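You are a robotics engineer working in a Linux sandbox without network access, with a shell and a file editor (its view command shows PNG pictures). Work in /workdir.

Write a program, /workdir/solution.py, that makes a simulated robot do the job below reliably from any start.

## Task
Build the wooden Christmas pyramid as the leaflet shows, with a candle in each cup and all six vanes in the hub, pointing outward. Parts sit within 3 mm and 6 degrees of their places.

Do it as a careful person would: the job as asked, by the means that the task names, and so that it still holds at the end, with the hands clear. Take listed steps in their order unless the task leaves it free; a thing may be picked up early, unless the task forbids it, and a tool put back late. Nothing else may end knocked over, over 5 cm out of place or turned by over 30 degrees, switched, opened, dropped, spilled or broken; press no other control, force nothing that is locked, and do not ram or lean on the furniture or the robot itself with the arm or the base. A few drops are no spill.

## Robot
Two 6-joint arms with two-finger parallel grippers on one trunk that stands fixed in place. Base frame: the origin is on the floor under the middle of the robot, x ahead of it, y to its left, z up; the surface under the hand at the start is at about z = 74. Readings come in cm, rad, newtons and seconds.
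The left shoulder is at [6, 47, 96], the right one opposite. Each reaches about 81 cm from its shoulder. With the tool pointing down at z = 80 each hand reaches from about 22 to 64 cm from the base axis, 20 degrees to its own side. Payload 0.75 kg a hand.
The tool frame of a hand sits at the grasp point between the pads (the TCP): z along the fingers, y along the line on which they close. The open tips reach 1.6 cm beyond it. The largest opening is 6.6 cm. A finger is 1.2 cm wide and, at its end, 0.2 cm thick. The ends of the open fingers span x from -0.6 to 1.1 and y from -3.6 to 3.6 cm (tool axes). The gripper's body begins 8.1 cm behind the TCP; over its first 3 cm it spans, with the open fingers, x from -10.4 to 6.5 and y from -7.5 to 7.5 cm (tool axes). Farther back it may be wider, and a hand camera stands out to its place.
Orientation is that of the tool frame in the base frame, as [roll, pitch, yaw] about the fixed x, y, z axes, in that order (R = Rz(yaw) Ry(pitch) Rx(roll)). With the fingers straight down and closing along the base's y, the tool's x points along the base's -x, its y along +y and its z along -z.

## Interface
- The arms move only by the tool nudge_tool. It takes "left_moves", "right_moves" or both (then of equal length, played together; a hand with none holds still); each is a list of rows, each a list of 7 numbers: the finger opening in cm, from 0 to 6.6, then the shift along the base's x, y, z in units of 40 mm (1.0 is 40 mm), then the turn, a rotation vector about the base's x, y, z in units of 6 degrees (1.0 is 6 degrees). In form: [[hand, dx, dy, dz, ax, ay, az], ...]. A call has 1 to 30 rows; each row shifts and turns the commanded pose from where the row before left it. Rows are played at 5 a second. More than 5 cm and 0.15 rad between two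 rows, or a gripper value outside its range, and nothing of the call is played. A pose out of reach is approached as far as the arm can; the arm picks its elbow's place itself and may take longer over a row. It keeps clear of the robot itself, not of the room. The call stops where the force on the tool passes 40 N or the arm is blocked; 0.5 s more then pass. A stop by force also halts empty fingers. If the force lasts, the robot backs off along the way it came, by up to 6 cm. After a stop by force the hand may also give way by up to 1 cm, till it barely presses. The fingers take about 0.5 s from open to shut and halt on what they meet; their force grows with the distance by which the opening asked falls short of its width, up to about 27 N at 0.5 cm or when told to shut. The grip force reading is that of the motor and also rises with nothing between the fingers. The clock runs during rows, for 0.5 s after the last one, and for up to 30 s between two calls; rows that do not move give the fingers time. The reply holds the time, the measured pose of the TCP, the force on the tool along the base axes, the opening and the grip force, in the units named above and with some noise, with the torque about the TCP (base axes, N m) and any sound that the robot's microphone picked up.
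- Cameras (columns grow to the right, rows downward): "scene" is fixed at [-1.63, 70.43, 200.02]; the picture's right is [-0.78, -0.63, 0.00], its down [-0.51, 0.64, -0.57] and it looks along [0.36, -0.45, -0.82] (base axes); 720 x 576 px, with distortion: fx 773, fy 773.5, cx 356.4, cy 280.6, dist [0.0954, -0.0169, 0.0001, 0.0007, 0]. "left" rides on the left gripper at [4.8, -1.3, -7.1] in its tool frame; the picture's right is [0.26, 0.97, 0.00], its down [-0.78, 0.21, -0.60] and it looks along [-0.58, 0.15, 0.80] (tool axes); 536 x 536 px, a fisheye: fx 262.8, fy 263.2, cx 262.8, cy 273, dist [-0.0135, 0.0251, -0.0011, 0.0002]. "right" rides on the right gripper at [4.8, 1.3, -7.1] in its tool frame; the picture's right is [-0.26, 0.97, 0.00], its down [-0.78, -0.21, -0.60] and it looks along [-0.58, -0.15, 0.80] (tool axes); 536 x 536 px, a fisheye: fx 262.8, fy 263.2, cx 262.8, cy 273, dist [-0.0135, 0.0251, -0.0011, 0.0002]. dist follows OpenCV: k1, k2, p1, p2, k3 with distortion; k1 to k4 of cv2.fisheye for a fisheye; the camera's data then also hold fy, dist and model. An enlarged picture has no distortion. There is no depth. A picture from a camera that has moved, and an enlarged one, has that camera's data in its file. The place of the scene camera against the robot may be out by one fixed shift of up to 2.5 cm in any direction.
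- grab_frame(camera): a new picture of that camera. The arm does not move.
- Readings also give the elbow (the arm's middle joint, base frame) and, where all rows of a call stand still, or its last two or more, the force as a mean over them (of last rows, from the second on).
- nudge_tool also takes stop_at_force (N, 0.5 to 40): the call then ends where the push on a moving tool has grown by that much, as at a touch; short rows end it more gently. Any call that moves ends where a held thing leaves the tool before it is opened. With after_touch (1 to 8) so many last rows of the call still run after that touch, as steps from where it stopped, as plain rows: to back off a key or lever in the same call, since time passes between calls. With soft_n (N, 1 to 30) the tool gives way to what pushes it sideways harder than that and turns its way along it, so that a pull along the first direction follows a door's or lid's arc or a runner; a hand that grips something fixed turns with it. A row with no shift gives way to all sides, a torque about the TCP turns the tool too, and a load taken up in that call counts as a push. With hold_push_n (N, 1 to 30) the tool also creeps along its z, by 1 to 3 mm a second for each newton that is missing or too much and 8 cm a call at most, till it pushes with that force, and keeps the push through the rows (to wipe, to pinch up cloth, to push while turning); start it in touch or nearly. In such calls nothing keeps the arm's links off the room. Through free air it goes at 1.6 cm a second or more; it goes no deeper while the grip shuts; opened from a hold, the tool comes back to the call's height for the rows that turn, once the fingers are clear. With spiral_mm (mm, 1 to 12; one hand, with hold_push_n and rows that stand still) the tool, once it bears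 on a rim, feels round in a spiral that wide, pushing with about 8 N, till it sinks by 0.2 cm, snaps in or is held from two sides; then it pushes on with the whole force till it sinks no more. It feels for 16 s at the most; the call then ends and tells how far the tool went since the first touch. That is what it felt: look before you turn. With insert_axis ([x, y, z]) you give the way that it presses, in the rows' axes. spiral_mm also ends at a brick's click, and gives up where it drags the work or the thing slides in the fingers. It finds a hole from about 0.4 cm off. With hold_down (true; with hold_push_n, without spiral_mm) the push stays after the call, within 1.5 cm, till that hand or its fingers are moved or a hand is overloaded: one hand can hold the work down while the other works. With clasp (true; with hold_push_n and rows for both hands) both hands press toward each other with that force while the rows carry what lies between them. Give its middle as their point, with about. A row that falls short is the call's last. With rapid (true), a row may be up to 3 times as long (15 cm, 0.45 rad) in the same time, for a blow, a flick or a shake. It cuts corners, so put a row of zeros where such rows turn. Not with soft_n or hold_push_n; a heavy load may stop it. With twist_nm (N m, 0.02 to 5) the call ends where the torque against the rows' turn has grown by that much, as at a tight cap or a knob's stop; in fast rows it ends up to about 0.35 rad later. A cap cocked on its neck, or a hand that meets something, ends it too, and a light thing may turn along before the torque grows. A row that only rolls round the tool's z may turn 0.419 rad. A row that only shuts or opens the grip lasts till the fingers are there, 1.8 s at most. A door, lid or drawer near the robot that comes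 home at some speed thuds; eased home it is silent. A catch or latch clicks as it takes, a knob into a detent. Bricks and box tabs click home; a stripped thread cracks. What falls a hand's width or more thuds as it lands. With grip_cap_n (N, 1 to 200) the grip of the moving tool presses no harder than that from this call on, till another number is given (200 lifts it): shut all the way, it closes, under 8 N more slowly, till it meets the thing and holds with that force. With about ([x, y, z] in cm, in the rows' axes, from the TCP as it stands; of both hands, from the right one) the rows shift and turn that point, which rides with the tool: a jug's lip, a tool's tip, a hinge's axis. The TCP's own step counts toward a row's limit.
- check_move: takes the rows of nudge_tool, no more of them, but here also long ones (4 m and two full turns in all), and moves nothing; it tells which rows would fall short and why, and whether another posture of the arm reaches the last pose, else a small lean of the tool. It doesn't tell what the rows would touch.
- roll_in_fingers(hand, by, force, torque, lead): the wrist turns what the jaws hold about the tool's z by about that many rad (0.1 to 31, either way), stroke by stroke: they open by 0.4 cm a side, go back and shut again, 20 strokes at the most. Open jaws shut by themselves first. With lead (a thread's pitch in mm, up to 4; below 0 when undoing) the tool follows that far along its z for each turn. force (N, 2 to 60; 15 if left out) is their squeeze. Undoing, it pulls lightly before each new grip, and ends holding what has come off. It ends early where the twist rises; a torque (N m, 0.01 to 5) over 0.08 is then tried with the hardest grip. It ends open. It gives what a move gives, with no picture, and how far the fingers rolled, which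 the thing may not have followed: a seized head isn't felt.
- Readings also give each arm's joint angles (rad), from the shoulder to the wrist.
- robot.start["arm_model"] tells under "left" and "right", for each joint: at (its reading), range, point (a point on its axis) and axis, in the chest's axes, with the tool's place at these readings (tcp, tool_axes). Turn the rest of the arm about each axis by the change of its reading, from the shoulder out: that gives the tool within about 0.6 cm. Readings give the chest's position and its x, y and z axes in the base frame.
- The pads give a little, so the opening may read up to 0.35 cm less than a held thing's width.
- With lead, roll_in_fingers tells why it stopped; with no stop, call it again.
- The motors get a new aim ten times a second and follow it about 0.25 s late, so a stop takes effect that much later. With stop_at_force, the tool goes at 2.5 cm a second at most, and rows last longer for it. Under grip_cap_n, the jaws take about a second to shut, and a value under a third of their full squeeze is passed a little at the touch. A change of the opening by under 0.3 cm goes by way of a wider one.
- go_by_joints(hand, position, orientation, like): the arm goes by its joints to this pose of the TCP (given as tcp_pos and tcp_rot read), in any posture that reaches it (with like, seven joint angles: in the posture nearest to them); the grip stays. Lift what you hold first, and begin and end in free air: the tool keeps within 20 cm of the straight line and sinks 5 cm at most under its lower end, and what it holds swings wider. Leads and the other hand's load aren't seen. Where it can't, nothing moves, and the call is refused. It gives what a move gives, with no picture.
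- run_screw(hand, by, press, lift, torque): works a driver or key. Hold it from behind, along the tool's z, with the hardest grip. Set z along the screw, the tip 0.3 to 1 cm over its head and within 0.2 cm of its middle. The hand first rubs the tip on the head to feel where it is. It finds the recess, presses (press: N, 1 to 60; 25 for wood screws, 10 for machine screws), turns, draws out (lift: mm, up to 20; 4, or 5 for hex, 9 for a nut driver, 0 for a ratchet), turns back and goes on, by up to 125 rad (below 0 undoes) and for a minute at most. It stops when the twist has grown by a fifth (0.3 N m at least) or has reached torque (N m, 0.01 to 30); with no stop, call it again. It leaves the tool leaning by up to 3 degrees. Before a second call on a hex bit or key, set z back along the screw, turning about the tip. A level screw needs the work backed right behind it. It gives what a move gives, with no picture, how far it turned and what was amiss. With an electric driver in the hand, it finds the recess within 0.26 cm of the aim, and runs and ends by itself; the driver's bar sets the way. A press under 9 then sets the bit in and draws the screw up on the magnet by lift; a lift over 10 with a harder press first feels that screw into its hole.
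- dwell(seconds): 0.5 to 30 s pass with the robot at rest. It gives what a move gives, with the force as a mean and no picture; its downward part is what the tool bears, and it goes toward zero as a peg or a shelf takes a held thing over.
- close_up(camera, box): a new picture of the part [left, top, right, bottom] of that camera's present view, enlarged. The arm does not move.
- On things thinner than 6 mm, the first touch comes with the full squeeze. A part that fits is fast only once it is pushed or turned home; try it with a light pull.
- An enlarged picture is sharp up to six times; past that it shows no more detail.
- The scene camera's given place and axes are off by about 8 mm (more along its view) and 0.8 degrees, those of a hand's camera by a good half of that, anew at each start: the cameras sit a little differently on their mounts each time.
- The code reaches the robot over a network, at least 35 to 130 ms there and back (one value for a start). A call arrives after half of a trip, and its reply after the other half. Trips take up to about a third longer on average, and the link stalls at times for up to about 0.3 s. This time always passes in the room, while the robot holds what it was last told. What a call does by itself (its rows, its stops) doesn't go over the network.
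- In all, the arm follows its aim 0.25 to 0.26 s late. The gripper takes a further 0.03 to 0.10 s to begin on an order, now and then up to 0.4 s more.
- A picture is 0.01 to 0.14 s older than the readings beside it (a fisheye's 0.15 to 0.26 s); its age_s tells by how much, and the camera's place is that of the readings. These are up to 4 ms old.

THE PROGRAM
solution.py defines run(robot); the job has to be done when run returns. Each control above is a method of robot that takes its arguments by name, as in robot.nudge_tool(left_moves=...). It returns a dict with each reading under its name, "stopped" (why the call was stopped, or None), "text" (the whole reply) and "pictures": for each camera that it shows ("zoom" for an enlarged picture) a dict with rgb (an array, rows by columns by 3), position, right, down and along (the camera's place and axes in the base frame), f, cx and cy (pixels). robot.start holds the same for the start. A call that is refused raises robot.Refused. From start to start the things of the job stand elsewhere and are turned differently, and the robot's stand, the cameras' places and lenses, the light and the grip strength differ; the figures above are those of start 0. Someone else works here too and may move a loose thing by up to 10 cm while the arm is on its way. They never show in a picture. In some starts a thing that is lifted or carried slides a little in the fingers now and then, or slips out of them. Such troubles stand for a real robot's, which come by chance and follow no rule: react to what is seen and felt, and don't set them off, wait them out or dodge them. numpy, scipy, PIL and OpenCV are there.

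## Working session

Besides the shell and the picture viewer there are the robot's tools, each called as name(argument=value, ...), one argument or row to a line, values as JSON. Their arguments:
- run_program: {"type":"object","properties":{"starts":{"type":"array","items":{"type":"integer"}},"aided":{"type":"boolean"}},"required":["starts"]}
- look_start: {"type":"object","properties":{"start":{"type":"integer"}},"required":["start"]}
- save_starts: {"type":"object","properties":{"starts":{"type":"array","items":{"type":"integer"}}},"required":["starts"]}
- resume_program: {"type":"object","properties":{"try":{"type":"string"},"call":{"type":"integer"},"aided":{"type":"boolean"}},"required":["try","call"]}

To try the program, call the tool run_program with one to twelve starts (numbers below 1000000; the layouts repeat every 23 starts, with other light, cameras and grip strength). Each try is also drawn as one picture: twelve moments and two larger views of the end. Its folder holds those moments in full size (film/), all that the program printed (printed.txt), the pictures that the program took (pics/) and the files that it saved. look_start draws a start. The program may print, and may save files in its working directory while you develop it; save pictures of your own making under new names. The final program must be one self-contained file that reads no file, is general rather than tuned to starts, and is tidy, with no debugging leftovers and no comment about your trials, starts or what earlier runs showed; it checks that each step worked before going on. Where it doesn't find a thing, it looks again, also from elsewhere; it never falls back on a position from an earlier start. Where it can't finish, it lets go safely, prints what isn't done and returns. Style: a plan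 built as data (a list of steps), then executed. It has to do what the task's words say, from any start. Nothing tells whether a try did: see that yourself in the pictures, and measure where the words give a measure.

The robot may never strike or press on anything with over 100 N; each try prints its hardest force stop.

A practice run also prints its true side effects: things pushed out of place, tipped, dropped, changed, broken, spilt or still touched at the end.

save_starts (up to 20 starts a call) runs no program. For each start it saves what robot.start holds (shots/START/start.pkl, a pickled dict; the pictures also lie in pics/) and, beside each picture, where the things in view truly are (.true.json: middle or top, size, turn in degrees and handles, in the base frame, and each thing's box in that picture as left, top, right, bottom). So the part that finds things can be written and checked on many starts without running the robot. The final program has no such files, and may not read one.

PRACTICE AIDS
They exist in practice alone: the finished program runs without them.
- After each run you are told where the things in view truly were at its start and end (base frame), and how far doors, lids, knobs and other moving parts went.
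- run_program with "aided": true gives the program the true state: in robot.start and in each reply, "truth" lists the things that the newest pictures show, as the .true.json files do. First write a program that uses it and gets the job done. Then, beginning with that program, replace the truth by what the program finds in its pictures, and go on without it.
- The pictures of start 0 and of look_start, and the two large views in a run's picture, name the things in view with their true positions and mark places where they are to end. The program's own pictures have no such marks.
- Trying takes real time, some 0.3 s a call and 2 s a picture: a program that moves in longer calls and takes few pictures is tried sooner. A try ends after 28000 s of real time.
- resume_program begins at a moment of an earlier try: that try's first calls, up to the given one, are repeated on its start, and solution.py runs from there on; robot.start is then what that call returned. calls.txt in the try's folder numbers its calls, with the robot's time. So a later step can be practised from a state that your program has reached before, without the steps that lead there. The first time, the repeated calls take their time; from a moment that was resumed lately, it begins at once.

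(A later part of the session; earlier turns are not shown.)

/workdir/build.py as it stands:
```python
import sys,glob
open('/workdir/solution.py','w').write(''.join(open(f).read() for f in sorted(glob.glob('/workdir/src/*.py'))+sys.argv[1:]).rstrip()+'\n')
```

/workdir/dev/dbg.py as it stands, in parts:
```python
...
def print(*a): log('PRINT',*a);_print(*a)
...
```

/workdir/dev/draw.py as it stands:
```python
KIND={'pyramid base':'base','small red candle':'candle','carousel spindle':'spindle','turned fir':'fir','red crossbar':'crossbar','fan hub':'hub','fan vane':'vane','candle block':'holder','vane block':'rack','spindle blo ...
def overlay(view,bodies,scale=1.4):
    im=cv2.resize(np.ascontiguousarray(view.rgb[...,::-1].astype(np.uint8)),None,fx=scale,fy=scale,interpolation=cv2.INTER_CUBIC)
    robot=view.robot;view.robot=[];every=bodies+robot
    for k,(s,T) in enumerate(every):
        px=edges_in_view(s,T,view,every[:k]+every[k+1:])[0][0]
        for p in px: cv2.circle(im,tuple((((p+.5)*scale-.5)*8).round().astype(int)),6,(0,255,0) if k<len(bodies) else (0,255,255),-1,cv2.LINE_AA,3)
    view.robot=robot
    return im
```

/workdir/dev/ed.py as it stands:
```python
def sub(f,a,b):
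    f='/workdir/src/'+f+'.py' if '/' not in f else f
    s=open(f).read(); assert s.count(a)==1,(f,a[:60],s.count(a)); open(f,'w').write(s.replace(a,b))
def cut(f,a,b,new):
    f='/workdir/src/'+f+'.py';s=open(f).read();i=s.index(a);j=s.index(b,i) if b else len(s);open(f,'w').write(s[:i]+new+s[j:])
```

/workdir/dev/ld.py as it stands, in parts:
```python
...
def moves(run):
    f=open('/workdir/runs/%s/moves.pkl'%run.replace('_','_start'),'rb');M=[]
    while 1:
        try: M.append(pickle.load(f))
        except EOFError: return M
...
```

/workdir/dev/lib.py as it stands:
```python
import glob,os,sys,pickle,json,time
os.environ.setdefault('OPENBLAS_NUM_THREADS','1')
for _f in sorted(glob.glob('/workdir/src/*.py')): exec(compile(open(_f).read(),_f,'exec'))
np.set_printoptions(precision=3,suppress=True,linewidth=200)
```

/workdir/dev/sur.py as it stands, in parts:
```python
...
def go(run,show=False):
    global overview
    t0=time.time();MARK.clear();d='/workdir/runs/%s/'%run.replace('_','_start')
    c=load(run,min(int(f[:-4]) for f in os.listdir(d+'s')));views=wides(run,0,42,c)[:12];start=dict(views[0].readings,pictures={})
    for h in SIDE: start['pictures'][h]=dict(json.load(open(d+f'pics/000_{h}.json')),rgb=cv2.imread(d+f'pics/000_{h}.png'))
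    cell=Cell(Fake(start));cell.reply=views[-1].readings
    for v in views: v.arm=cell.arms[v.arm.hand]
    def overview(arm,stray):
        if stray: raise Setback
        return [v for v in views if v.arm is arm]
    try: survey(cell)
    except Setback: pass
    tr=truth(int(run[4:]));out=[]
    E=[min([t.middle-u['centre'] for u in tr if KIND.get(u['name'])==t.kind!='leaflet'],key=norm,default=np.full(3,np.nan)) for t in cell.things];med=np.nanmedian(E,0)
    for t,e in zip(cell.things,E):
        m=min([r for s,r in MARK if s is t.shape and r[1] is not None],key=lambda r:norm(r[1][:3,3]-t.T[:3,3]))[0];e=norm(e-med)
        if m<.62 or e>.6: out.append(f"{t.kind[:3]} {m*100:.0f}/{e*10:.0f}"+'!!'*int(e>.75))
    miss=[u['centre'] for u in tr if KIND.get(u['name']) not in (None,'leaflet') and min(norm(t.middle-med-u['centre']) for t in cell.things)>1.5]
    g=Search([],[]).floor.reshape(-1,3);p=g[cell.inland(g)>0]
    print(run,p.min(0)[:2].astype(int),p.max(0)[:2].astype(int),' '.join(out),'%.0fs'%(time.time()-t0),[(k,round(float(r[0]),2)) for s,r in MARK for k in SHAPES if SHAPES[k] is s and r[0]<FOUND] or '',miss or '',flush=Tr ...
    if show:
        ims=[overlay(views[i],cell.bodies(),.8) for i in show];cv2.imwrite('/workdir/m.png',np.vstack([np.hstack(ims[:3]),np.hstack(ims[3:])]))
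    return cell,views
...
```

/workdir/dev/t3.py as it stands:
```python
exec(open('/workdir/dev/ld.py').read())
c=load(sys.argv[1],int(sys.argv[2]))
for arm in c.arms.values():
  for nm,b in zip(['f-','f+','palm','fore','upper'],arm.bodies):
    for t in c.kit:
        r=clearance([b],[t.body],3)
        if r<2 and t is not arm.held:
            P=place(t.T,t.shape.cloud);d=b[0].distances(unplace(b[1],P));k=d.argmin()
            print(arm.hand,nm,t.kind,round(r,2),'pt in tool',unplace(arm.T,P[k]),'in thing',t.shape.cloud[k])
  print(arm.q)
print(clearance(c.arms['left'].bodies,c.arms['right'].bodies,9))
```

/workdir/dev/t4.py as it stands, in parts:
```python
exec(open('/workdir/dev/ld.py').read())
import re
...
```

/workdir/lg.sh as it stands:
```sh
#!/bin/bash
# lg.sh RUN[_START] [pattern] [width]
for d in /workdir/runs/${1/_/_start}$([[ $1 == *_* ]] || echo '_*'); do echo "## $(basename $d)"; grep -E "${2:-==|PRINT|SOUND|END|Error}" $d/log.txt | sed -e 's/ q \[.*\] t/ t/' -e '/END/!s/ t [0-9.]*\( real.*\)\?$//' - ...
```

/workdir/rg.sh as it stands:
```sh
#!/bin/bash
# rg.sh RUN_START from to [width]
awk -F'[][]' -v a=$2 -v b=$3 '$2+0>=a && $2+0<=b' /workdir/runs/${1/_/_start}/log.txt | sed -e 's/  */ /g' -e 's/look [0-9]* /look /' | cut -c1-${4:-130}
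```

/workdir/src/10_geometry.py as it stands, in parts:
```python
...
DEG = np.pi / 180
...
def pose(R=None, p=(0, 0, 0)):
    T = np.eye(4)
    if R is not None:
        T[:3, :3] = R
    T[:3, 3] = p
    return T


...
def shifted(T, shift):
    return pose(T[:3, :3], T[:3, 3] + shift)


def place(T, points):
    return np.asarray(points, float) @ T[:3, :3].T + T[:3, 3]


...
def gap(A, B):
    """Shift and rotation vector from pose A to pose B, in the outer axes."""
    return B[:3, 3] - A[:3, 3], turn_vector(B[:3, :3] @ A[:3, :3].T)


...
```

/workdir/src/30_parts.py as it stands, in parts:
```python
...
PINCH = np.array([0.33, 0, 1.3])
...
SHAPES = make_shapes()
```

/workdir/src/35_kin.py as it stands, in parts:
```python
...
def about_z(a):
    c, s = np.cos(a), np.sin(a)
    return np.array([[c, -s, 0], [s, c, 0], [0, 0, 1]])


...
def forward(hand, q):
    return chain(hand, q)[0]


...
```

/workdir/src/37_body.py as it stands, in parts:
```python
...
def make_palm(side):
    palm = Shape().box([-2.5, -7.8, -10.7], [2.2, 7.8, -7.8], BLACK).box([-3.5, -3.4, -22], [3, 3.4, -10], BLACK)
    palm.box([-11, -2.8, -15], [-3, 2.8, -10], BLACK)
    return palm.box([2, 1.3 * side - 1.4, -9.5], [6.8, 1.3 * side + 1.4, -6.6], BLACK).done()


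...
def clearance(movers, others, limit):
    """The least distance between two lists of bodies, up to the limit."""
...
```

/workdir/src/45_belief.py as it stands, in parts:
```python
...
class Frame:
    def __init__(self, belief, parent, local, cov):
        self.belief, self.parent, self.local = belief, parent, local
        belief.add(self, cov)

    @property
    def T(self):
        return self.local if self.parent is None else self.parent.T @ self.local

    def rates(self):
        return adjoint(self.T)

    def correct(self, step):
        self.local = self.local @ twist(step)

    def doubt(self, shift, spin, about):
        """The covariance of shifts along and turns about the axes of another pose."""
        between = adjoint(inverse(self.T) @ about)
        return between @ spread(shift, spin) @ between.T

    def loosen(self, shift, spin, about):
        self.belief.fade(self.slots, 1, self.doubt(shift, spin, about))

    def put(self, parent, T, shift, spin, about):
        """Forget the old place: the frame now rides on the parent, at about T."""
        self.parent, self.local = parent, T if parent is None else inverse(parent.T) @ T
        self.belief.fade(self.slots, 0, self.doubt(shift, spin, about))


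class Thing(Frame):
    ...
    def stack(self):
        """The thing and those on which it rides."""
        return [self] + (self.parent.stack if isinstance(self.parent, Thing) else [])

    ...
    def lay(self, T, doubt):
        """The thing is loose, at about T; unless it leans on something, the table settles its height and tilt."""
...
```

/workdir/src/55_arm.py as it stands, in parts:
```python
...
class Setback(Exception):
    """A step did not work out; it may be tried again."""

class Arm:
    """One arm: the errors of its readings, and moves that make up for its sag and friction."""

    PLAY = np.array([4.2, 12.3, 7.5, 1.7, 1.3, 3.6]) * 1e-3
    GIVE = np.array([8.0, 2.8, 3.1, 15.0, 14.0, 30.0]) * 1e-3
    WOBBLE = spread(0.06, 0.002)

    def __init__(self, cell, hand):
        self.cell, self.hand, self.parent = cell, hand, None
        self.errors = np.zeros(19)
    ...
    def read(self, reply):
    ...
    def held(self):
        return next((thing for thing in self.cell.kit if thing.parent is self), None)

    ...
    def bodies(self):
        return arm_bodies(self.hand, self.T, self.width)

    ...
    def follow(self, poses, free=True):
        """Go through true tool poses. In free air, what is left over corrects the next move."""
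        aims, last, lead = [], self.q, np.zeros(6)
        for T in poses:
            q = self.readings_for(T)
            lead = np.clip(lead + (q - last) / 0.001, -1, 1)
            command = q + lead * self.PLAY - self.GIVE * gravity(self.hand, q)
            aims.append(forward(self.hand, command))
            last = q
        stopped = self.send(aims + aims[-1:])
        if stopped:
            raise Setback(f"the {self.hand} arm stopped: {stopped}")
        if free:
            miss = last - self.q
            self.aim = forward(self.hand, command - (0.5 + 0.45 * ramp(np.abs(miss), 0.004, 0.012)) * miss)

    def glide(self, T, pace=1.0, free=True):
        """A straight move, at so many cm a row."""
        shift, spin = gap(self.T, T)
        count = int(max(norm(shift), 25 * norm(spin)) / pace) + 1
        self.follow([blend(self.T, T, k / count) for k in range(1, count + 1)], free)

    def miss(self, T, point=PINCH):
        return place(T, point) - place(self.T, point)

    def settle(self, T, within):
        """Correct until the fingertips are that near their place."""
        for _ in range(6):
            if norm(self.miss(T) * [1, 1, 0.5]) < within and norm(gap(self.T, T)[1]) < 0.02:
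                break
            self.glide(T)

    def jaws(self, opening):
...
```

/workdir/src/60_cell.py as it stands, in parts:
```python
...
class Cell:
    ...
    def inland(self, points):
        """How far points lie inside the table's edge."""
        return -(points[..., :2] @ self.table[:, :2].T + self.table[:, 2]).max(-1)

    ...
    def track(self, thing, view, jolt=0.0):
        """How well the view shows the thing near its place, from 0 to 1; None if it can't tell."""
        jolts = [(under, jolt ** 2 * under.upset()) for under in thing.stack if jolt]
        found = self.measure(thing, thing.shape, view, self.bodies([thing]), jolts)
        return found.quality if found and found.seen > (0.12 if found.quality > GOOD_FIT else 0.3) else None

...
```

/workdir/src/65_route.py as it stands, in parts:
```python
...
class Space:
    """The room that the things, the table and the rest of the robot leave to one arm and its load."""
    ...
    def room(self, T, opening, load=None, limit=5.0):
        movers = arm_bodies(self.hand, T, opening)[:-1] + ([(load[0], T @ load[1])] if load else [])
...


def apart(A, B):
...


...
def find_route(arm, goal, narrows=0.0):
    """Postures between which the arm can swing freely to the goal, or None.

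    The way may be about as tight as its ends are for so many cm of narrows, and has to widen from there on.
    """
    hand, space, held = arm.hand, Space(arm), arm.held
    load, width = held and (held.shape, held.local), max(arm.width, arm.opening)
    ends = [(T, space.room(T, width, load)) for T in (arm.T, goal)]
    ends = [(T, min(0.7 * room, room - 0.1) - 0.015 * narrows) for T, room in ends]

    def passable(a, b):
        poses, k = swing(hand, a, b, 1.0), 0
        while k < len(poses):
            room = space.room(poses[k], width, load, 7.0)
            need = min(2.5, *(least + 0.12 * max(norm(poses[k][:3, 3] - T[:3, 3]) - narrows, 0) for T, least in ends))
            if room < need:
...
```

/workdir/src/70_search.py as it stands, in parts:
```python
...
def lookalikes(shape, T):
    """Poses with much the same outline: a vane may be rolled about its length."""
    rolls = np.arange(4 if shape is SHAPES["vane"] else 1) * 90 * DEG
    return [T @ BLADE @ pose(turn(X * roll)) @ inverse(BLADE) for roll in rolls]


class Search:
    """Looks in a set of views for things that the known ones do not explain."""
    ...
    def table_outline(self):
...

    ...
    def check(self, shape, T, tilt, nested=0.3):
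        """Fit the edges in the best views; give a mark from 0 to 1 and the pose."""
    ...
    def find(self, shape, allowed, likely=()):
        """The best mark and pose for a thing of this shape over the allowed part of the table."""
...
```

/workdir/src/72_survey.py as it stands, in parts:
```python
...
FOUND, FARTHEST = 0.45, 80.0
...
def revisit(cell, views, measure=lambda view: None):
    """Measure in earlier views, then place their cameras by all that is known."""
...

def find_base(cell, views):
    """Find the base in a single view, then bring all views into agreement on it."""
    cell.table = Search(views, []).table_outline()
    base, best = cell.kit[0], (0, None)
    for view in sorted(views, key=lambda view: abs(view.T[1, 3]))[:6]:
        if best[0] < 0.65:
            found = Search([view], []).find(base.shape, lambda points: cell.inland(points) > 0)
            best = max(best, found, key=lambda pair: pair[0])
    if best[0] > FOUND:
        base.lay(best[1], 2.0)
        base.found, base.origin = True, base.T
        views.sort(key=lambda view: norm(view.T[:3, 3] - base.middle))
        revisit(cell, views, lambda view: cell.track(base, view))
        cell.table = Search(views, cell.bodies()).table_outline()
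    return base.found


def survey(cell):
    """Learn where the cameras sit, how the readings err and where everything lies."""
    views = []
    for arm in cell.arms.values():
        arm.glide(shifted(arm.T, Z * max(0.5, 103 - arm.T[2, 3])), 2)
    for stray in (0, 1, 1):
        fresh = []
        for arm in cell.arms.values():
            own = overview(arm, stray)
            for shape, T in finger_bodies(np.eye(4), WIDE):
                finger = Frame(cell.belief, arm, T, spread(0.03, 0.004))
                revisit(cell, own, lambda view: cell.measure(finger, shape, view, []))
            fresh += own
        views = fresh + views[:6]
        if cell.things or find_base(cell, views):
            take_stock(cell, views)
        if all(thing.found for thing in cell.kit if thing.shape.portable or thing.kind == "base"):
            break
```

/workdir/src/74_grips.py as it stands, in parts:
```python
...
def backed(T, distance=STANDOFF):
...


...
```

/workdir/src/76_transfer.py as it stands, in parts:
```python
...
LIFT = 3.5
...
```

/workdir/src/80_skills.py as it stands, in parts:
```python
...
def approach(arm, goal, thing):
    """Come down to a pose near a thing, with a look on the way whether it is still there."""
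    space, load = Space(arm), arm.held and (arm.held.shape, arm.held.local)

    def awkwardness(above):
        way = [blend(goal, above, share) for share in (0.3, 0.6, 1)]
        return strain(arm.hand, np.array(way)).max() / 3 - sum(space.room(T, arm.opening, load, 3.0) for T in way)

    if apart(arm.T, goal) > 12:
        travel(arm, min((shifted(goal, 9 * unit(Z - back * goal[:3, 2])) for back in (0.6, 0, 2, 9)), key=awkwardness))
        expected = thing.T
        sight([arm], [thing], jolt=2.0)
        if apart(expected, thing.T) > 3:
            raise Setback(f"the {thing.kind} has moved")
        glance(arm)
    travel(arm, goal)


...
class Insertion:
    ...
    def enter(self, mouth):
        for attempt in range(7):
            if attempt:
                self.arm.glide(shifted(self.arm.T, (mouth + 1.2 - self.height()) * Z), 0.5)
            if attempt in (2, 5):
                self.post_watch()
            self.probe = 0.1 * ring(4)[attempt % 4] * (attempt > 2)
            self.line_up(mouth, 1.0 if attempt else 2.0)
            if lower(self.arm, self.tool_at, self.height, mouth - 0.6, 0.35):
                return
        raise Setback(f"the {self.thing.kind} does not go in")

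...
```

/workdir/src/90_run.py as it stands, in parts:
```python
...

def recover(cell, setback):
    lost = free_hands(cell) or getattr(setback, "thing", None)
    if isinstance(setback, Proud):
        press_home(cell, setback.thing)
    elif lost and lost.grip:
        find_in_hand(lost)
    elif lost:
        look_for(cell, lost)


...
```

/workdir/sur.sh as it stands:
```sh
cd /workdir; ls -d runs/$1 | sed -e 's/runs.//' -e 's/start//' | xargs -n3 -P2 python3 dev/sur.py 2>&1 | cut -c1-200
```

```bash
cd /workdir && cat > dev/t6.py <<'E'
exec(open('/workdir/dev/ld.py').read())
R=[]
for d in sorted(glob.glob('/workdir/runs/02[345]_*')):
    run=d.split('/')[-1].replace('start','');M=moves(run)
    for m in M:
        n,h,a,q0,goal,q1=m[:6]
        if a and not a[0]: continue
        p=[place(forward(h,q),PINCH) for q in (q0,goal,q1)]
        if norm(p[1]-p[0])>.45: R.append((norm(p[0]-p[2])/norm(p[1]-p[0]),norm(p[1]-p[0]),run,n))
print([(round(float(a),2),round(float(b),2),r,n) for a,b,r,n in sorted(R) if '_52' not in r][:12])
E
python3 dev/t6.py; f(){ echo "# $1"; ./rg.sh $1 $2 $3 125 | grep -v 'settle\|look . *$\|lea:\|missing' | sed 's/ q \[.*//' ; }; f 025_32 130 238 | grep -v 'went\|look' | head -16; f 025_32 640 690 | grep -v went
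```

```text
[(0.03, 0.56, '023_13', 380), (0.05, 0.51, '024_20', 345), (0.11, 0.48, '023_13', 1075), (0.15, 0.47, '025_32', 202), (0.17, 0.47, '025_28', 107), (0.26, 0.62, '025_25', 201), (0.3, 35.96, '025_32', 670), (0.3, 0.47, '023_16', 89), (0.31, 0.54, '025_54', 493), (0.32, 0.72, '025_32', 1020), (0.32, 0.51, '023_7', 531), (0.36, 0.48, '025_28', 546)]
# 025_32
[130] jaws r 0 1.24 moved [0.3 0.47 0.73] [-1.3 -2.2 -0.4]
[133] -> candle est [35.11 13.21 81.51] tilt 0 TRUE [35.2, 13.3, 81.4] yaw -83.0 tilt 0
[133] == seat candle right w 1.4 tilt 41 skew 0
[153] lined up above 1.3 off 1.0
[155] lower 1.63 -> 1.66 (0.90) False
[164] lined up above 0.3 off 0.9
[166] lower 1.53 -> 1.48 (0.90) False
[179] lined up above -0.7 off 0.8
[181] lower 1.43 -> 1.51 (0.90) False
[192] lined up above 1.0 off 1.0
[195] lower 1.60 -> 1.45 (0.90) False
[205] lined up above 0.7 off 1.7
[207] lower 1.57 -> 1.50 (0.90) False
[218] lined up above 2.7 off 0.4
[222] lower 1.77 -> 1.32 (0.90) False
# 025_32
[643] lower 0.61 -> 0.04 (-1.50) False
[645] jaws r 2.97 2.98 moved [-0.14 -0.14 0.03] [1.3 2. 0. ]
[648] look r cro:56/0.8mm/0.1d bas:81/0.4mm/0.2d
[650] look l cro:88/0.2mm/0.1d bas:84/0.3mm/0.0d
[650] -> crossbar est [54.18 -1.35 91.12] tilt 0 TRUE [54.3, -1.2, 91.1] yaw 174.0 tilt 0 seat err [-0.37 0.22 0.31] tilt 0.0
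[650] == pick hub right w 2.2 tilt 42 skew 0
[655] look r hub:87/0.6mm/0.1d
[660] look r hub:83/0.4mm/0.0d
[663] look r hub:83/0.3mm/0.0d
[666] jaws r 0 2.09 moved [ 0.05 -0.17 -0.12] [-0.2 -0.3 2.9]
[669] look r hub:80/5.8mm/2.0d
[669] -> hub est [ 62.38 -21. 79.03] tilt 1 TRUE [62.5, -20.8, 79.0] yaw -90.0 tilt 1
[669] == seat hub right w 2.2 tilt 42 skew 0
[670] STOPPED stopped in row 10 (right hand): the held thing left the tool; the commanded pose is now the measured one
[670] -> hub est [ 61.14 -18.89 89.42] tilt 1 TRUE [62.5, -21.4, 76.6] yaw -95.0 tilt 0
[670] PRINT Setback: the right arm stopped: stopped in row 10 (right hand): the held thing left the tool; the commanded pose 
[671] jaws r 0 0.0 moved [ 2.22 -4.21 -0.67] [1.1 0.6 2.2]
[671] == look_for hub t 923.5
[685] -> True hub est [ 62.39 -21.56 76.6 ] tilt 0 TRUE [62.5, -21.4, 76.6] yaw -95.0 tilt 0
[685] == pick hub right w 2.2 tilt 42 camup skew 0
[689] look r hub:84/0.6mm/0.1d
```

```bash
cd /workdir && python3 dev/t3.py 025_32 188; ./rg.sh 025_32 182 224 110 | grep -v 'lined\|lower'; cat > dev/t7.py <<'E'
exec(open('/workdir/dev/ld.py').read())
np.set_printoptions(precision=1)
for m in moves(sys.argv[1]):
    n,h,a,q0,goal,q1=m[:6]
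    if int(sys.argv[2])<=n<=int(sys.argv[3]): print(n,h[0],'want',((goal-q0)*1e3).round().astype(int),'miss',((goal-q1)*1e3).round().astype(int),(place(forward(h,goal),PINCH)-place(forward(h,q1),PINCH))*10)
E
python3 dev/t7.py 025_32 196 207; ./rg.sh 025_32 238 275 | grep '==\|lined\|lower'
```

```text
[ 1.226  0.843  1.356 -1.529  0.794  2.553]
right palm base 1.64 pt in tool [  3.377   9.437 -11.571] in thing [ 6.084  0.229 17.96 ]
[ 0.743  0.855  1.08  -0.63   0.674  0.918]
5.619102722163187
[183] settle 1 [-0.14 -0.04 0.71]
[185] look r bas:93/0.3mm/0.1d can:88/0.0mm/0.0d
[187] look l bas:85/0.3mm/0.1d can:84/0.1mm/0.0d
[193] went [ 2.3 0.9 -0.8] miss [-2.4 -0.1 -2.7] F [-4.1 -4.3 1.5]
[194] went [-0.6 0.8 -0.7] miss [-1.8 -0.9 -2.9] F [ 6.2 6.3 -1.4]
[195] went [ 0.4 0.3 -0.1] miss [-2.2 -1.2 -3.4] F [ 1.5 -0.3 3.6]
[197] settle 1 [-0.69 0.85 -0.69]
[199] look r bas:94/0.2mm/0.1d can:85/0.2mm/0.3d
[201] look l bas:84/0.1mm/0.0d can:93/0.2mm/0.0d
[206] went [ 0.9 0.7 -0.7] miss [-0.9 0.7 -2.8] F [-4.1 -4.1 5.7]
[207] went [ 0.1 0.2 -0. ] miss [-1. 0.5 -3.5] F [-5. -4.3 5.9]
[211] settle 1 [-0.03 1.43 1.64]
[213] look r bas:92/0.2mm/0.1d can:91/0.2mm/0.4d
[215] look l bas:79/0.2mm/0.1d can:95/0.1mm/0.3d
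[219] went [-0.3 0.3 -2.8] miss [ 0.5 -0.1 -0.7] F [-4. -2.9 3. ]
[220] went [ 1.4 0. -1.5] miss [-0.9 -0.1 -2. ] F [-1.4 -1.3 2.7]
[221] went [ 0.1 0. -0.1] miss [-1.1 -0.2 -3.4] F [-1.3 -0.9 3.7]
[222] went [ 0. -0. -0.2] miss [-1.1 -0.1 -3.3] F [-1.7 -0.7 5.2]
[224] settle 1 [0.73 0.51 1.19]
196 r want [  0 -20  -7  20  21 -25] miss [ 0 -6  7  1  2  3] [-1.  -1.2  0.8]
197 r want [ 2 -2  0 13 15 -3] miss [ 2  1  1 -3 -1  7] [-0.7  0.9 -0.7]
202 r want [ 0  9 -4  4  0  0] miss [ 0  7 -4  6  3 -5] [-0.8 -0.1 -4.2]
203 r want [ 0  8 -3  6  3 -4] miss [ 0  1 -1 -3  0 -2] [ 0.2 -0.2 -0.5]
204 r want [ 0  5  1 -7 -4  2] miss [ 0 -4  1  5 -2 -5] [-0.3  1.   1.8]
205 r want [ 0  1  3  1 -7  1] miss [ 0 -2  2  1 -8  1] [-0.   1.4  0.8]
206 r want [  0   5   4  -6 -15   9] miss [ 1  2  5 -2 -8  7] [-0.9  0.7 -2.9]
207 r want [ 1  4  5 -3 -9  8] miss [ 1  3  6 -3 -8  8] [-1.   0.5 -3.5]
[238] lower 1.68 -> 1.12 (0.90) False
[240] == seat candle right w 1.4 tilt 41 skew 0 q [ 0.54 0.86 1.17 0.56 0.51 -0.8 ] t 320.2 real 633 cpu 14
[264] lined up above 0.7 off 0.8
[266] lower 1.57 -> 0.75 (0.90) True
[270] lower 0.75 -> 0.01 (-1.50) False
```

```bash
cd /workdir && cat > /tmp/e.py <<'E'
exec(open('dev/ed.py').read())
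sub('70_search','''    """Poses with much the same outline: a vane may be rolled about its length."""
''','''    """Poses with much the same outline: the base may be turned by a quarter, a vane rolled about its length."""
    if shape is SHAPES["base"]:
        return [T, T @ pose(about_z(90 * DEG))]
''')
sub('55_arm','''class Arm:
''','''class Blocked(Setback):
    """An arm could not finish a move."""

    def __init__(self, arm, why):
        super().__init__(f"the {arm.hand} arm {why}")
        self.arm = arm


class Arm:
''')
sub('55_arm','''raise Setback(f"the {self.hand} arm stopped: {stopped}")''','raise Blocked(self, stopped)')
sub('55_arm','''            if norm(self.miss(T) * [1, 1, 0.5]) < within and norm(gap(self.T, T)[1]) < 0.02:
                break
            self.glide(T)
''','''            miss = self.miss(T)
            if norm(miss * [1, 1, 0.5]) < within and norm(gap(self.T, T)[1]) < 0.02:
                break
            self.glide(T)
            if norm(miss) > 0.7 and norm(self.miss(T) - miss) < 0.1:
                raise Blocked(self, "has met something")
''')
sub('90_run','''    if isinstance(setback, Proud):
''','''    if isinstance(setback, Blocked) and not lost:
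        lost = back_off(setback.arm)
    if isinstance(setback, Proud):
''')
sub('90_run','''def recover(cell, setback):''','''def back_off(arm):
    """Draw a blocked arm back; give the thing that it most likely met."""
    others = [thing for thing in arm.cell.things if not thing.grip]
    nearest = min(others, key=lambda thing: clearance(arm.bodies, [thing.body], 20.0))
    arm.aim = forward(arm.hand, arm.q) if arm.strayed else arm.aim
    arm.glide(max((shifted(backed(arm.T, 1), LIFT * Z), backed(arm.T, LIFT), arm.T), key=Space(arm).room_now), 0.6)
    return nearest.stack[-1]


def recover(cell, setback):''')
sub('90_run','''    arm.aim = forward(arm.hand, arm.q) if arm.strayed else arm.aim
    arm.glide(max((shifted(backed(arm.T, 1), LIFT * Z), backed(arm.T, LIFT), arm.T), key=Space(arm).room_now), 0.6)
''','''    space, retreats = Space(arm), (shifted(arm.T, LIFT * Z), backed(arm.T, LIFT), arm.T)
    arm.glide(max(retreats, key=lambda T: space.room(T, arm.width, arm.cargo, 1.0)), 0.6)
''')
sub('55_arm','''    @property
    def partner(self):''','''    @property
    def cargo(self):
        """The held part's shape and its pose in the tool's axes, if there is one."""
        return self.held and (self.held.shape, self.held.local)

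    @property
    def partner(self):''')
sub('65_route','''    hand, space, held = arm.hand, Space(arm), arm.held
    load, width = held and (held.shape, held.local), max(arm.width, arm.opening)
''','''    hand, space, load, width = arm.hand, Space(arm), arm.cargo, max(arm.width, arm.opening)
''')
sub('80_skills','''    space, load = Space(arm), arm.held and (arm.held.shape, arm.held.local)
''','''    space, load = Space(arm), arm.cargo
''')
sub('80_skills','mouth - 0.6, 0.35):','mouth - 0.6, 0.35 + 0.04 * attempt):')
sub('37_body','[2.2, 7.8, -7.8]','[2.4, 7.8, -7.2]')
sub('dev/sur.py',"or '',miss or '',flush=True)","or '',miss or '',[int((np.arctan2(*cell.kit[0].T[1::-1,0])/DEG-u['yaw']+90)%180-90) for u in tr if KIND.get(u['name'])=='base'],flush=True)")
E
python3 /tmp/e.py && cat > dev/t1.py <<'E'
import sys
src=open('/workdir/dev/sur.py').read().split("if __name__")[0]
exec(src)
_chk=Search.check;L=[]
def chk(s,shape,T,tilt,nested=0.3):
    r=_chk(s,shape,T,tilt,nested)
    if shape is SHAPES['base']: L.append('%.0f@%.0f'%(r[0]*100,np.arctan2(*r[1][1::-1,0])/DEG%180))
    return r
Search.check=chk
for r in sys.argv[1:]: go(r);print(*[l for l in L if int(l.split('@')[0])>35]);L.clear()
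E
python3 dev/t1.py 025_52 023_13 & python3 dev/t1.py 024_30 024_12; wait
```

```text
025_52 [ 25 -48] [96 79] rac 61/3 18s   [0]
024_30 [ 30 -62] [102  64] bas 60/1 rac 59/0 23s   [0]
60@93 58@93 60@93 44@89 60@93 41@89 36@175 71@95
024_12 [ 30 -63] [97 64]  16s [('base', 0.43)]  [0]
43@76 41@75 42@76 42@76 43@76 41@76 72@78
67@11 73@101
023_13 [ 30 -67] [103  60] bas 58/2 32s [('base', 0.4), ('base', 0.36)]  [0]
55@107 56@107 54@107 56@107 56@106 42@17 43@17 56@106 56@106 42@16 56@106 43@17 58@107 47@17 58@107 45@17 58@107 46@17 58@107 47@17 40@107 40@106 40@107 39@106 39@106 40@107 57@107 42@18 57@107 43@19 41@19 55@107 52@105 42@18 36@105 36@105
```

```bash
cd /workdir && cat > /tmp/e.py <<'E'
exec(open('dev/ed.py').read())
cut('72_survey','def find_base(cell, views):','def survey(cell):','''def find_base(cell, views):
    """Find the base in a single view, bring all views into agreement on it, and let them decide where its posts are."""
    cell.table = Search(views, []).table_outline()
    base, best = cell.kit[0], (0, None)
    for view in sorted(views, key=lambda view: abs(view.T[1, 3]))[:6]:
        if best[0] < 0.65:
            found = Search([view], []).find(base.shape, lambda points: cell.inland(points) > 0)
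            best = max(best, found, key=lambda pair: pair[0])
    mark, T = best
    for _ in range(2 if mark > FOUND else 0):
        if apart(T, base.T) > 5:
            base.lay(T, 2.0)
            base.found, base.origin = True, base.T
            views.sort(key=lambda view: norm(view.T[:3, 3] - base.middle))
            revisit(cell, views, lambda view: cell.track(base, view))
            cell.table = Search(views, cell.bodies()).table_outline()
            T = max(lookalikes(*base.body), key=lambda twin: Search(views, []).check(base.shape, twin, 0)[0])
    return base.found


''')
E
python3 /tmp/e.py; sed -i 's/if int(l.split(.@.)\[0\])>35\])/][-2:])/' dev/t1.py; ls -d runs/025_* runs/023_start13 | sed -e 's/runs.//' -e 's/start//' | xargs -n3 -P2 python3 dev/t1.py | paste - - | cut -c1-150
```

```text
025_26 [ 35 -52] [104  74]  15s   [0]	76@77 41@167
025_28 [ 30 -63] [102  64] van 81/6 van 75/7 van 77/8!! van 71/6 13s   [0]	023_13 [ 30 -67] [103  60] bas 59/2 32s [('base', 0.4), ('base', 0.36)]  [0
74@18 35@108	025_32 [ 30 -62] [102  65]  12s   [0]
74@173 34@83	74@106 36@16
025_24 [ 30 -53] [101  74] rac 60/nan 23s [('stand', 0.0)]  [0]	025_34 [ 30 -62] [102  65] rac 59/nan 15s   [0]
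76@88 33@178	025_37 [ 24 -52] [97 75]  16s   [0]
74@12 35@102	025_25 [ 36 -48] [104  79]  19s [('base', 0.0)]  [0]
75@93 35@3	74@106 30@16
025_45 [ 31 -62] [101  65]  13s   [0]	74@87 32@177
025_46 [ 30 -57] [101  69] rac 62/nan 14s   [0]	025_54 [ 25 -68] [96 59]  14s   [0]
76@90 39@180	75@78 35@168
025_52 [ 25 -48] [96 79]  14s   [0]	70@101 36@11
025_53 [ 30 -62] [102  65] rac 57/1 13s   [0]	75@91 39@1
```

```bash
cd /workdir && cat dev/plan.py | head -50; f(){ echo "# $1"; ./rg.sh $1 $2 $3 125 | grep -v 'went\|settle\|look . *$\|lea:\|missing' | sed 's/ q \[.*//' ; }; f 025_24 655 682 | tail -8; ./lg.sh 025_25 | grep -o 'seat fir.*seat crossbar'; ./lg.sh 025_28 | grep -o 'seat fir.*seat crossbar';./lg.sh 025_26 | grep -o 'pick spindle.*seat fir'
```

```text
exec(open('/workdir/dev/lib.py').read())
class Fake:
    def __init__(s,start): s.start=start
def gname(t,l):
    return f"{l.action[:3]}{l.arm.hand[0].upper()}{l.grip.width}/{angle(l.tool[:3,2],-Z)/DEG:.0f}{'^' if l.tool[2,0]>0.1 else ''}"+('~%.0f'%(norm(turn_vector(l.grip.skew[:3,:3]))/DEG) if l.action=='pick' and l.grip.skew.trace()<3.99 else '')
def world(st):
    if '_' in st:
        g={};exec(open('/workdir/dev/ld.py').read(),g);c=g['load'](st,41 if st!='023_12' else 120)
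        pickle.dump(([(t.kind,t.T) for t in c.things],c.table),open(f'/workdir/dev/world{st.split("_")[1]}.pkl','wb'));st=st.split('_')[1]
    W,table=pickle.load(open(f'/workdir/dev/world{st}.pkl','rb'))
    cell=Cell(Fake(pickle.load(open('/workdir/shots/0/start.pkl','rb'))));cell.table=table
    for k,T in W:
        t=next(t for t in cell.kit if t.kind==k and not t.found);t.local=T;t.found=True;t.origin=T
    return cell
if __name__=='__main__':
  def shove(arm,tools,thing): out.append(f"shove{arm.hand[0].upper()}/{angle(tools[0][:3,2],-Z)/DEG:.0f} {(tools[-1][:3,3]-tools[0][:3,3])[:2].round()}")
  def look_for(*a): pass
  def sight(*a): pass
  for st in sys.argv[1:]:
    cell=world(st);t0=time.time();b=cell.all('base')[0].T;out=[]
    for n in range(30):
        if not undone(cell): break
        step=undone(cell)[0];t,legs=plan_step(cell,step)
        st_=easier_stand(cell,t,[[s] for s in free_seats(cell,step)],0.6) if step.part=='candle' else None
        if st_ is not None: st_=st_[3];B=cell.kit[0];B.presses+=1;out.append('slide %s %.0f'%(gap(B.T,st_)[0][:2].round(),gap(B.T,st_)[1][2]/DEG));B.local=st_;continue
        if os.environ.get('C') and step.part!='candle': break
        h=legs and legs[-1].taker.spin
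        if h: out.append('turn %.0f'%(h/DEG));turn_hub(cell,legs[-1].taker.host,np.clip(h,-1.3,1.3));continue
        if not legs:
            try: rake(cell,t);continue
            except Lost: out.append('!!NO RAKE '+t.kind);break
        out.append(f"{t.kind[:3]} "+' '.join(gname(t,l) for l in legs))
        s=legs[-1].taker;t.parent,t.local,t.seat=s.host,s.local,s
    print(st,len(undone(cell)),'%.0fs'%(time.time()-t0),' | '.join(out))
[672] STOPPED stopped in row 2 (right hand): the held thing left the tool; the commanded pose is now the measured one
[673] STOPPED stopped in row 2 (right hand): the held thing left the tool; the commanded pose is now the measured one
[675] jaws r 0 0.01 moved [ 0.2 0.04 -0.29] [3.2 2. 0.8]
[677] jaws r 0.51 0.61 moved [1.45 0.64 1.93] [ 2.2 1.6 -3.7]
[680] look r van:99/7.1mm/10.5d
[680] -> vane est [ 47.05 -11.46 75.09] tilt 76 TRUE [47.1, -11.1, 75.0] yaw 101.0 tilt 76
[680] PRINT Setback: the jaws missed the vane
[680] == pick vane right w 0.26 tilt 6 skew 44
seat fir left w 2.6 tilt 30  [416] rake crossbar [434] MOVED crossbar [75.9, 36.8, 74.6] [69.1, 36.7, 74.6] hands [72. 37. 76.] [ 27. -47. 106.] [435] look_for crossbar [449] missing [] [449] pick crossbar left w 2.6 tilt 30 camup skew 46 [475] lay crossbar left w 2.6 tilt 31 camup skew 46 [491] pick crossbar left w 2.6 tilt 12  [499] ! crossbar is not where it was [499] look_for crossbar [513] missing [] [513] pick crossbar left w 2.6 tilt 12 camup  [529] seat crossbar
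seat fir left w 2.6 tilt 50 camup  [458] pick crossbar left w 2.6 tilt 36 camup  [466] MOVED crossbar [70.9, 22.7, 74.6] [71.7, 17.6, 74.6] hands [65. 23. 80.] [ 27. -47. 106.] [467] MOVED crossbar [71.7, 17.6, 74.6] [71.9, 16.5, 74.6] hands [65. 23. 80.] [ 27. -47. 106.] [468] ! crossbar is not where it was [468] look_for crossbar [482] missing [] [482] pick crossbar left w 2.6 tilt 48  [501] pass crossbar left w 2.6 tilt 38  [526] seat crossbar
pick spindle left w 1.0 tilt 45  [519] ! spindle is not where it was [521] look_for spindle [533] missing [] [533] pick spindle left w 1.0 tilt 29  [550] seat spindle left w 1.0 tilt 45  [615] pick fir left w 2.6 tilt 40  [632] seat fir
```

```bash
cd /workdir && f(){ echo "# $1"; ./rg.sh $1 $2 $3 125 | grep -v 'went\|settle\|look . *$\|lea:\|missing' | sed 's/ q \[.*//' ; }; f 025_25 491 499; f 025_26 510 533; sed -i 's/B.presses/B.nudges/; s/g\[.load.\](st,41 if st!=.023_12. else 120)/g["load"](st,min(int(f[:-4]) for f in os.listdir("\/workdir\/runs\/%s\/s"%st.replace("_","_start"))))/' dev/plan.py; (ls -d runs/025_* runs/024_start{12,17,18,20,21,27,33} runs/023_start{13,15,16,19} | sed -e 's/runs.//' -e 's/start//' > all23.txt; cat all23.txt | timeout 560 xargs -n1 -P2 env C=1 python3 dev/plan.py 2>&1 | sed -e 's/1\.4//g' -e 's/can //g' -e 's/pic[LR][^ ]* //g' | cut -c1-150)
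```

```text
# 025_25
[491] look l cro:99/0.3mm/0.9d
[491] -> crossbar est [51.95 37.08 74.6 ] tilt 0 TRUE [51.8, 37.1, 74.6] yaw -109.0 tilt 0
[491] == pick crossbar left w 2.6 tilt 12 skew 0
[494] look l cro:100/0.5mm/0.2d
[496] look l bas:74/0.4mm/0.1d cro:99/0.3mm/0.0d hol:93/0.2mm/0.0d sta:93/0.2mm/0.0d
[499] look l cro:0/0.0mm/0.0d
[499] -> crossbar est [51.94 37.1 74.6 ] tilt 0 TRUE [60.4, 35.9, 74.6] yaw -104.0 tilt 0
[499] PRINT Setback: the crossbar is not where it was
[499] == look_for crossbar t 702.2
# 025_26
[510] look l spi:91/0.2mm/0.0d
[513] look l spi:91/0.2mm/0.1d
[516] jaws l 0 0.89 moved [ 0.28 -0.11 0.13] [ 1.3 -0.2 0.5]
[519] look l spi:23/0.0mm/0.0d
[519] -> spindle est [49.52 53.14 87.29] tilt 0 TRUE [49.4, 56.1, 83.5] yaw -27.0 tilt 20
[519] PRINT Setback: the spindle is not where it was
[520] STOPPED stopped in row 1 (left hand): the held thing left the tool; the commanded pose is now the measured one
[521] jaws l 0 0.0 moved [-0.09 -0.19 0.41] [-3.3 1.4 0.2]
[521] == look_for spindle t 750.6
[533] -> True spindle est [48.86 56.31 83.43] tilt 20 TRUE [49.4, 56.2, 83.4] yaw -27.0 tilt 20
[533] == pick spindle left w 1.0 tilt 29 skew 0
023_15 10 1s slide [-3.  3.] -17 | seaL/30^ | seaL/40 | seaL/10^ | seaL/20^
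023_16 10 1s seaL/40 | seaL/30^ | seaL/20^ | seaL/0
023_13 10 4s slide [-4.  0.] -14 | layL/10^ seaR/40^ | seaL/50^ | seaL/40^ | seaL/10
024_12 10 1s seaL/60^ | layL/0 seaR/40 | seaL/10 | seaL/30^
023_19 10 3s slide [-4.  0.] 15 | seaL/60 | layL/10 seaR/50^ | seaL/10 | seaL/30
024_17 10 2s slide [-3. -3.] -1 | seaL/60 | layL/10 seaR/60^ | seaL/10 | seaL/40^
024_18 10 1s layL/0 seaR/40^ | seaL/60^ | seaL/50^ | seaL/20
024_20 10 0s seaL/40^ | seaR/50 | seaL/10 | seaL/50^
024_21 10 1s seaL/60^ | layL/0 seaR/30 | seaL/20 | seaL/40^
024_27 10 1s layL/0 seaR/50^ | seaL/40^ | seaL/30^ | seaL/10
024_33 10 1s layL/10 seaR/60 | seaL/50^ | seaL/20 | seaL/10
025_24 10 1s slide [-4.  0.] -14 | seaL/10 | seaL/40 | seaL/0 | seaL/10
025_25 10 5s slide [-4.  0.] 11 | seaL/40 | seaL/30^ | seaL/10 | seaL/10
025_28 10 1s layL/0 seaR/40 | seaL/40^ | seaR/40 | seaL/10
025_32 10 0s seaL/40^ | seaR/40 | seaL/20 | seaL/50^
025_26 10 7s slide [-4.  0.] -8 | seaL/60^ | layL/10 seaR/50 | seaL/10 | seaL/10
025_37 10 1s seaL/30^ | seaL/10^ | seaL/20^ | seaL/0
025_45 10 1s seaL/50^ | layL/0 seaR/50^ | seaL/10 | seaL/30
025_46 10 1s seaL/60^ | layL/10^ seaR/40^ | seaL/10 | seaL/20
025_52 10 1s seaL/40 | seaL/10 | seaL/10 | seaL/0
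025_53 10 1s layL/10 seaR/60 | seaL/60^ | seaL/40^ | seaL/10
025_34 10 8s slide [-3. -3.] 17 | layL/20 seaR/60 | seaL/30 | seaL/40 | seaL/10
025_54 10 1s seaL/40^ | layL/0 seaR/40^ | seaL/10 | seaL/40
```

```bash
cd /workdir && python3 build.py && python3 - <<'E'
import re,ast,collections
s=open('solution.py').read()
w=collections.Counter(re.findall(r'\w+',s));t=ast.parse(s)
names={n.name for n in ast.walk(t) if isinstance(n,(ast.FunctionDef,ast.ClassDef))}|{n.id for n in ast.walk(t) if isinstance(n,ast.Name) and isinstance(n.ctx,ast.Store)}|{n.attr for n in ast.walk(t) if isinstance(n,ast.Attribute) and isinstance(n.ctx,ast.Store)}
print([n for n in names if w[n]<2], len(s.splitlines()))
E
grep -n '.\{121,\}' src/*.py | sed 's/src.//; s/\.py//' | awk '{l=length($0); print substr($0,1,60)}' | sed 's/  */ /g'
```

```text
[] 2355
30_parts:3:KIT = ["base", "leaflet", "fir", "crossbar", "spi
30_parts:43: rack = Shape().box([-14.5, -2, 0], [14.5, 2,
30_parts:50: leaflet = Shape().prism([(0, -21), (29.7, -2
32_steps:18: """A part's place on its host, once that is 
37_body:29:MOUNTS = {hand: pose(turn(Z * side * 14.8 * DEG) 
45_belief:143: return [v[keep] for v in (pixels, normals,
70_search:121: return [pose(R[k], middles[k] - R[k] @
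72_survey:56: thing.put(seat.host, T if seat.
74_grips:60: return np.where(spare > least, 3 * ramp(spar
76_transfer:23: self.spaces = {(arm, seating): Space(
76_transfer:70: for action, then, price in (("lay", "
76_transfer:75: roomy = np.any([(norm(place(T, points
76_transfer:76: self.costs["pass"][(hands == hands[:,
76_transfer:117: cost, taking = self.best("pi
78_look:52: riders = [other for other in arms[0].cell.all
80_skills:111: down = shifted(leg.tool, -headroom([(thing
80_skills:172: if go_and_watch(arm.partner, self.arou
85_shove:22: tools = np.array([pose(about_z(np.arctan
85_shove:28: return next((k for k in range(len(tools)
85_shove:32: first, last, space = last_clear(tools[:l
85_shove:36: options.append((max(costs[first:]), 
```

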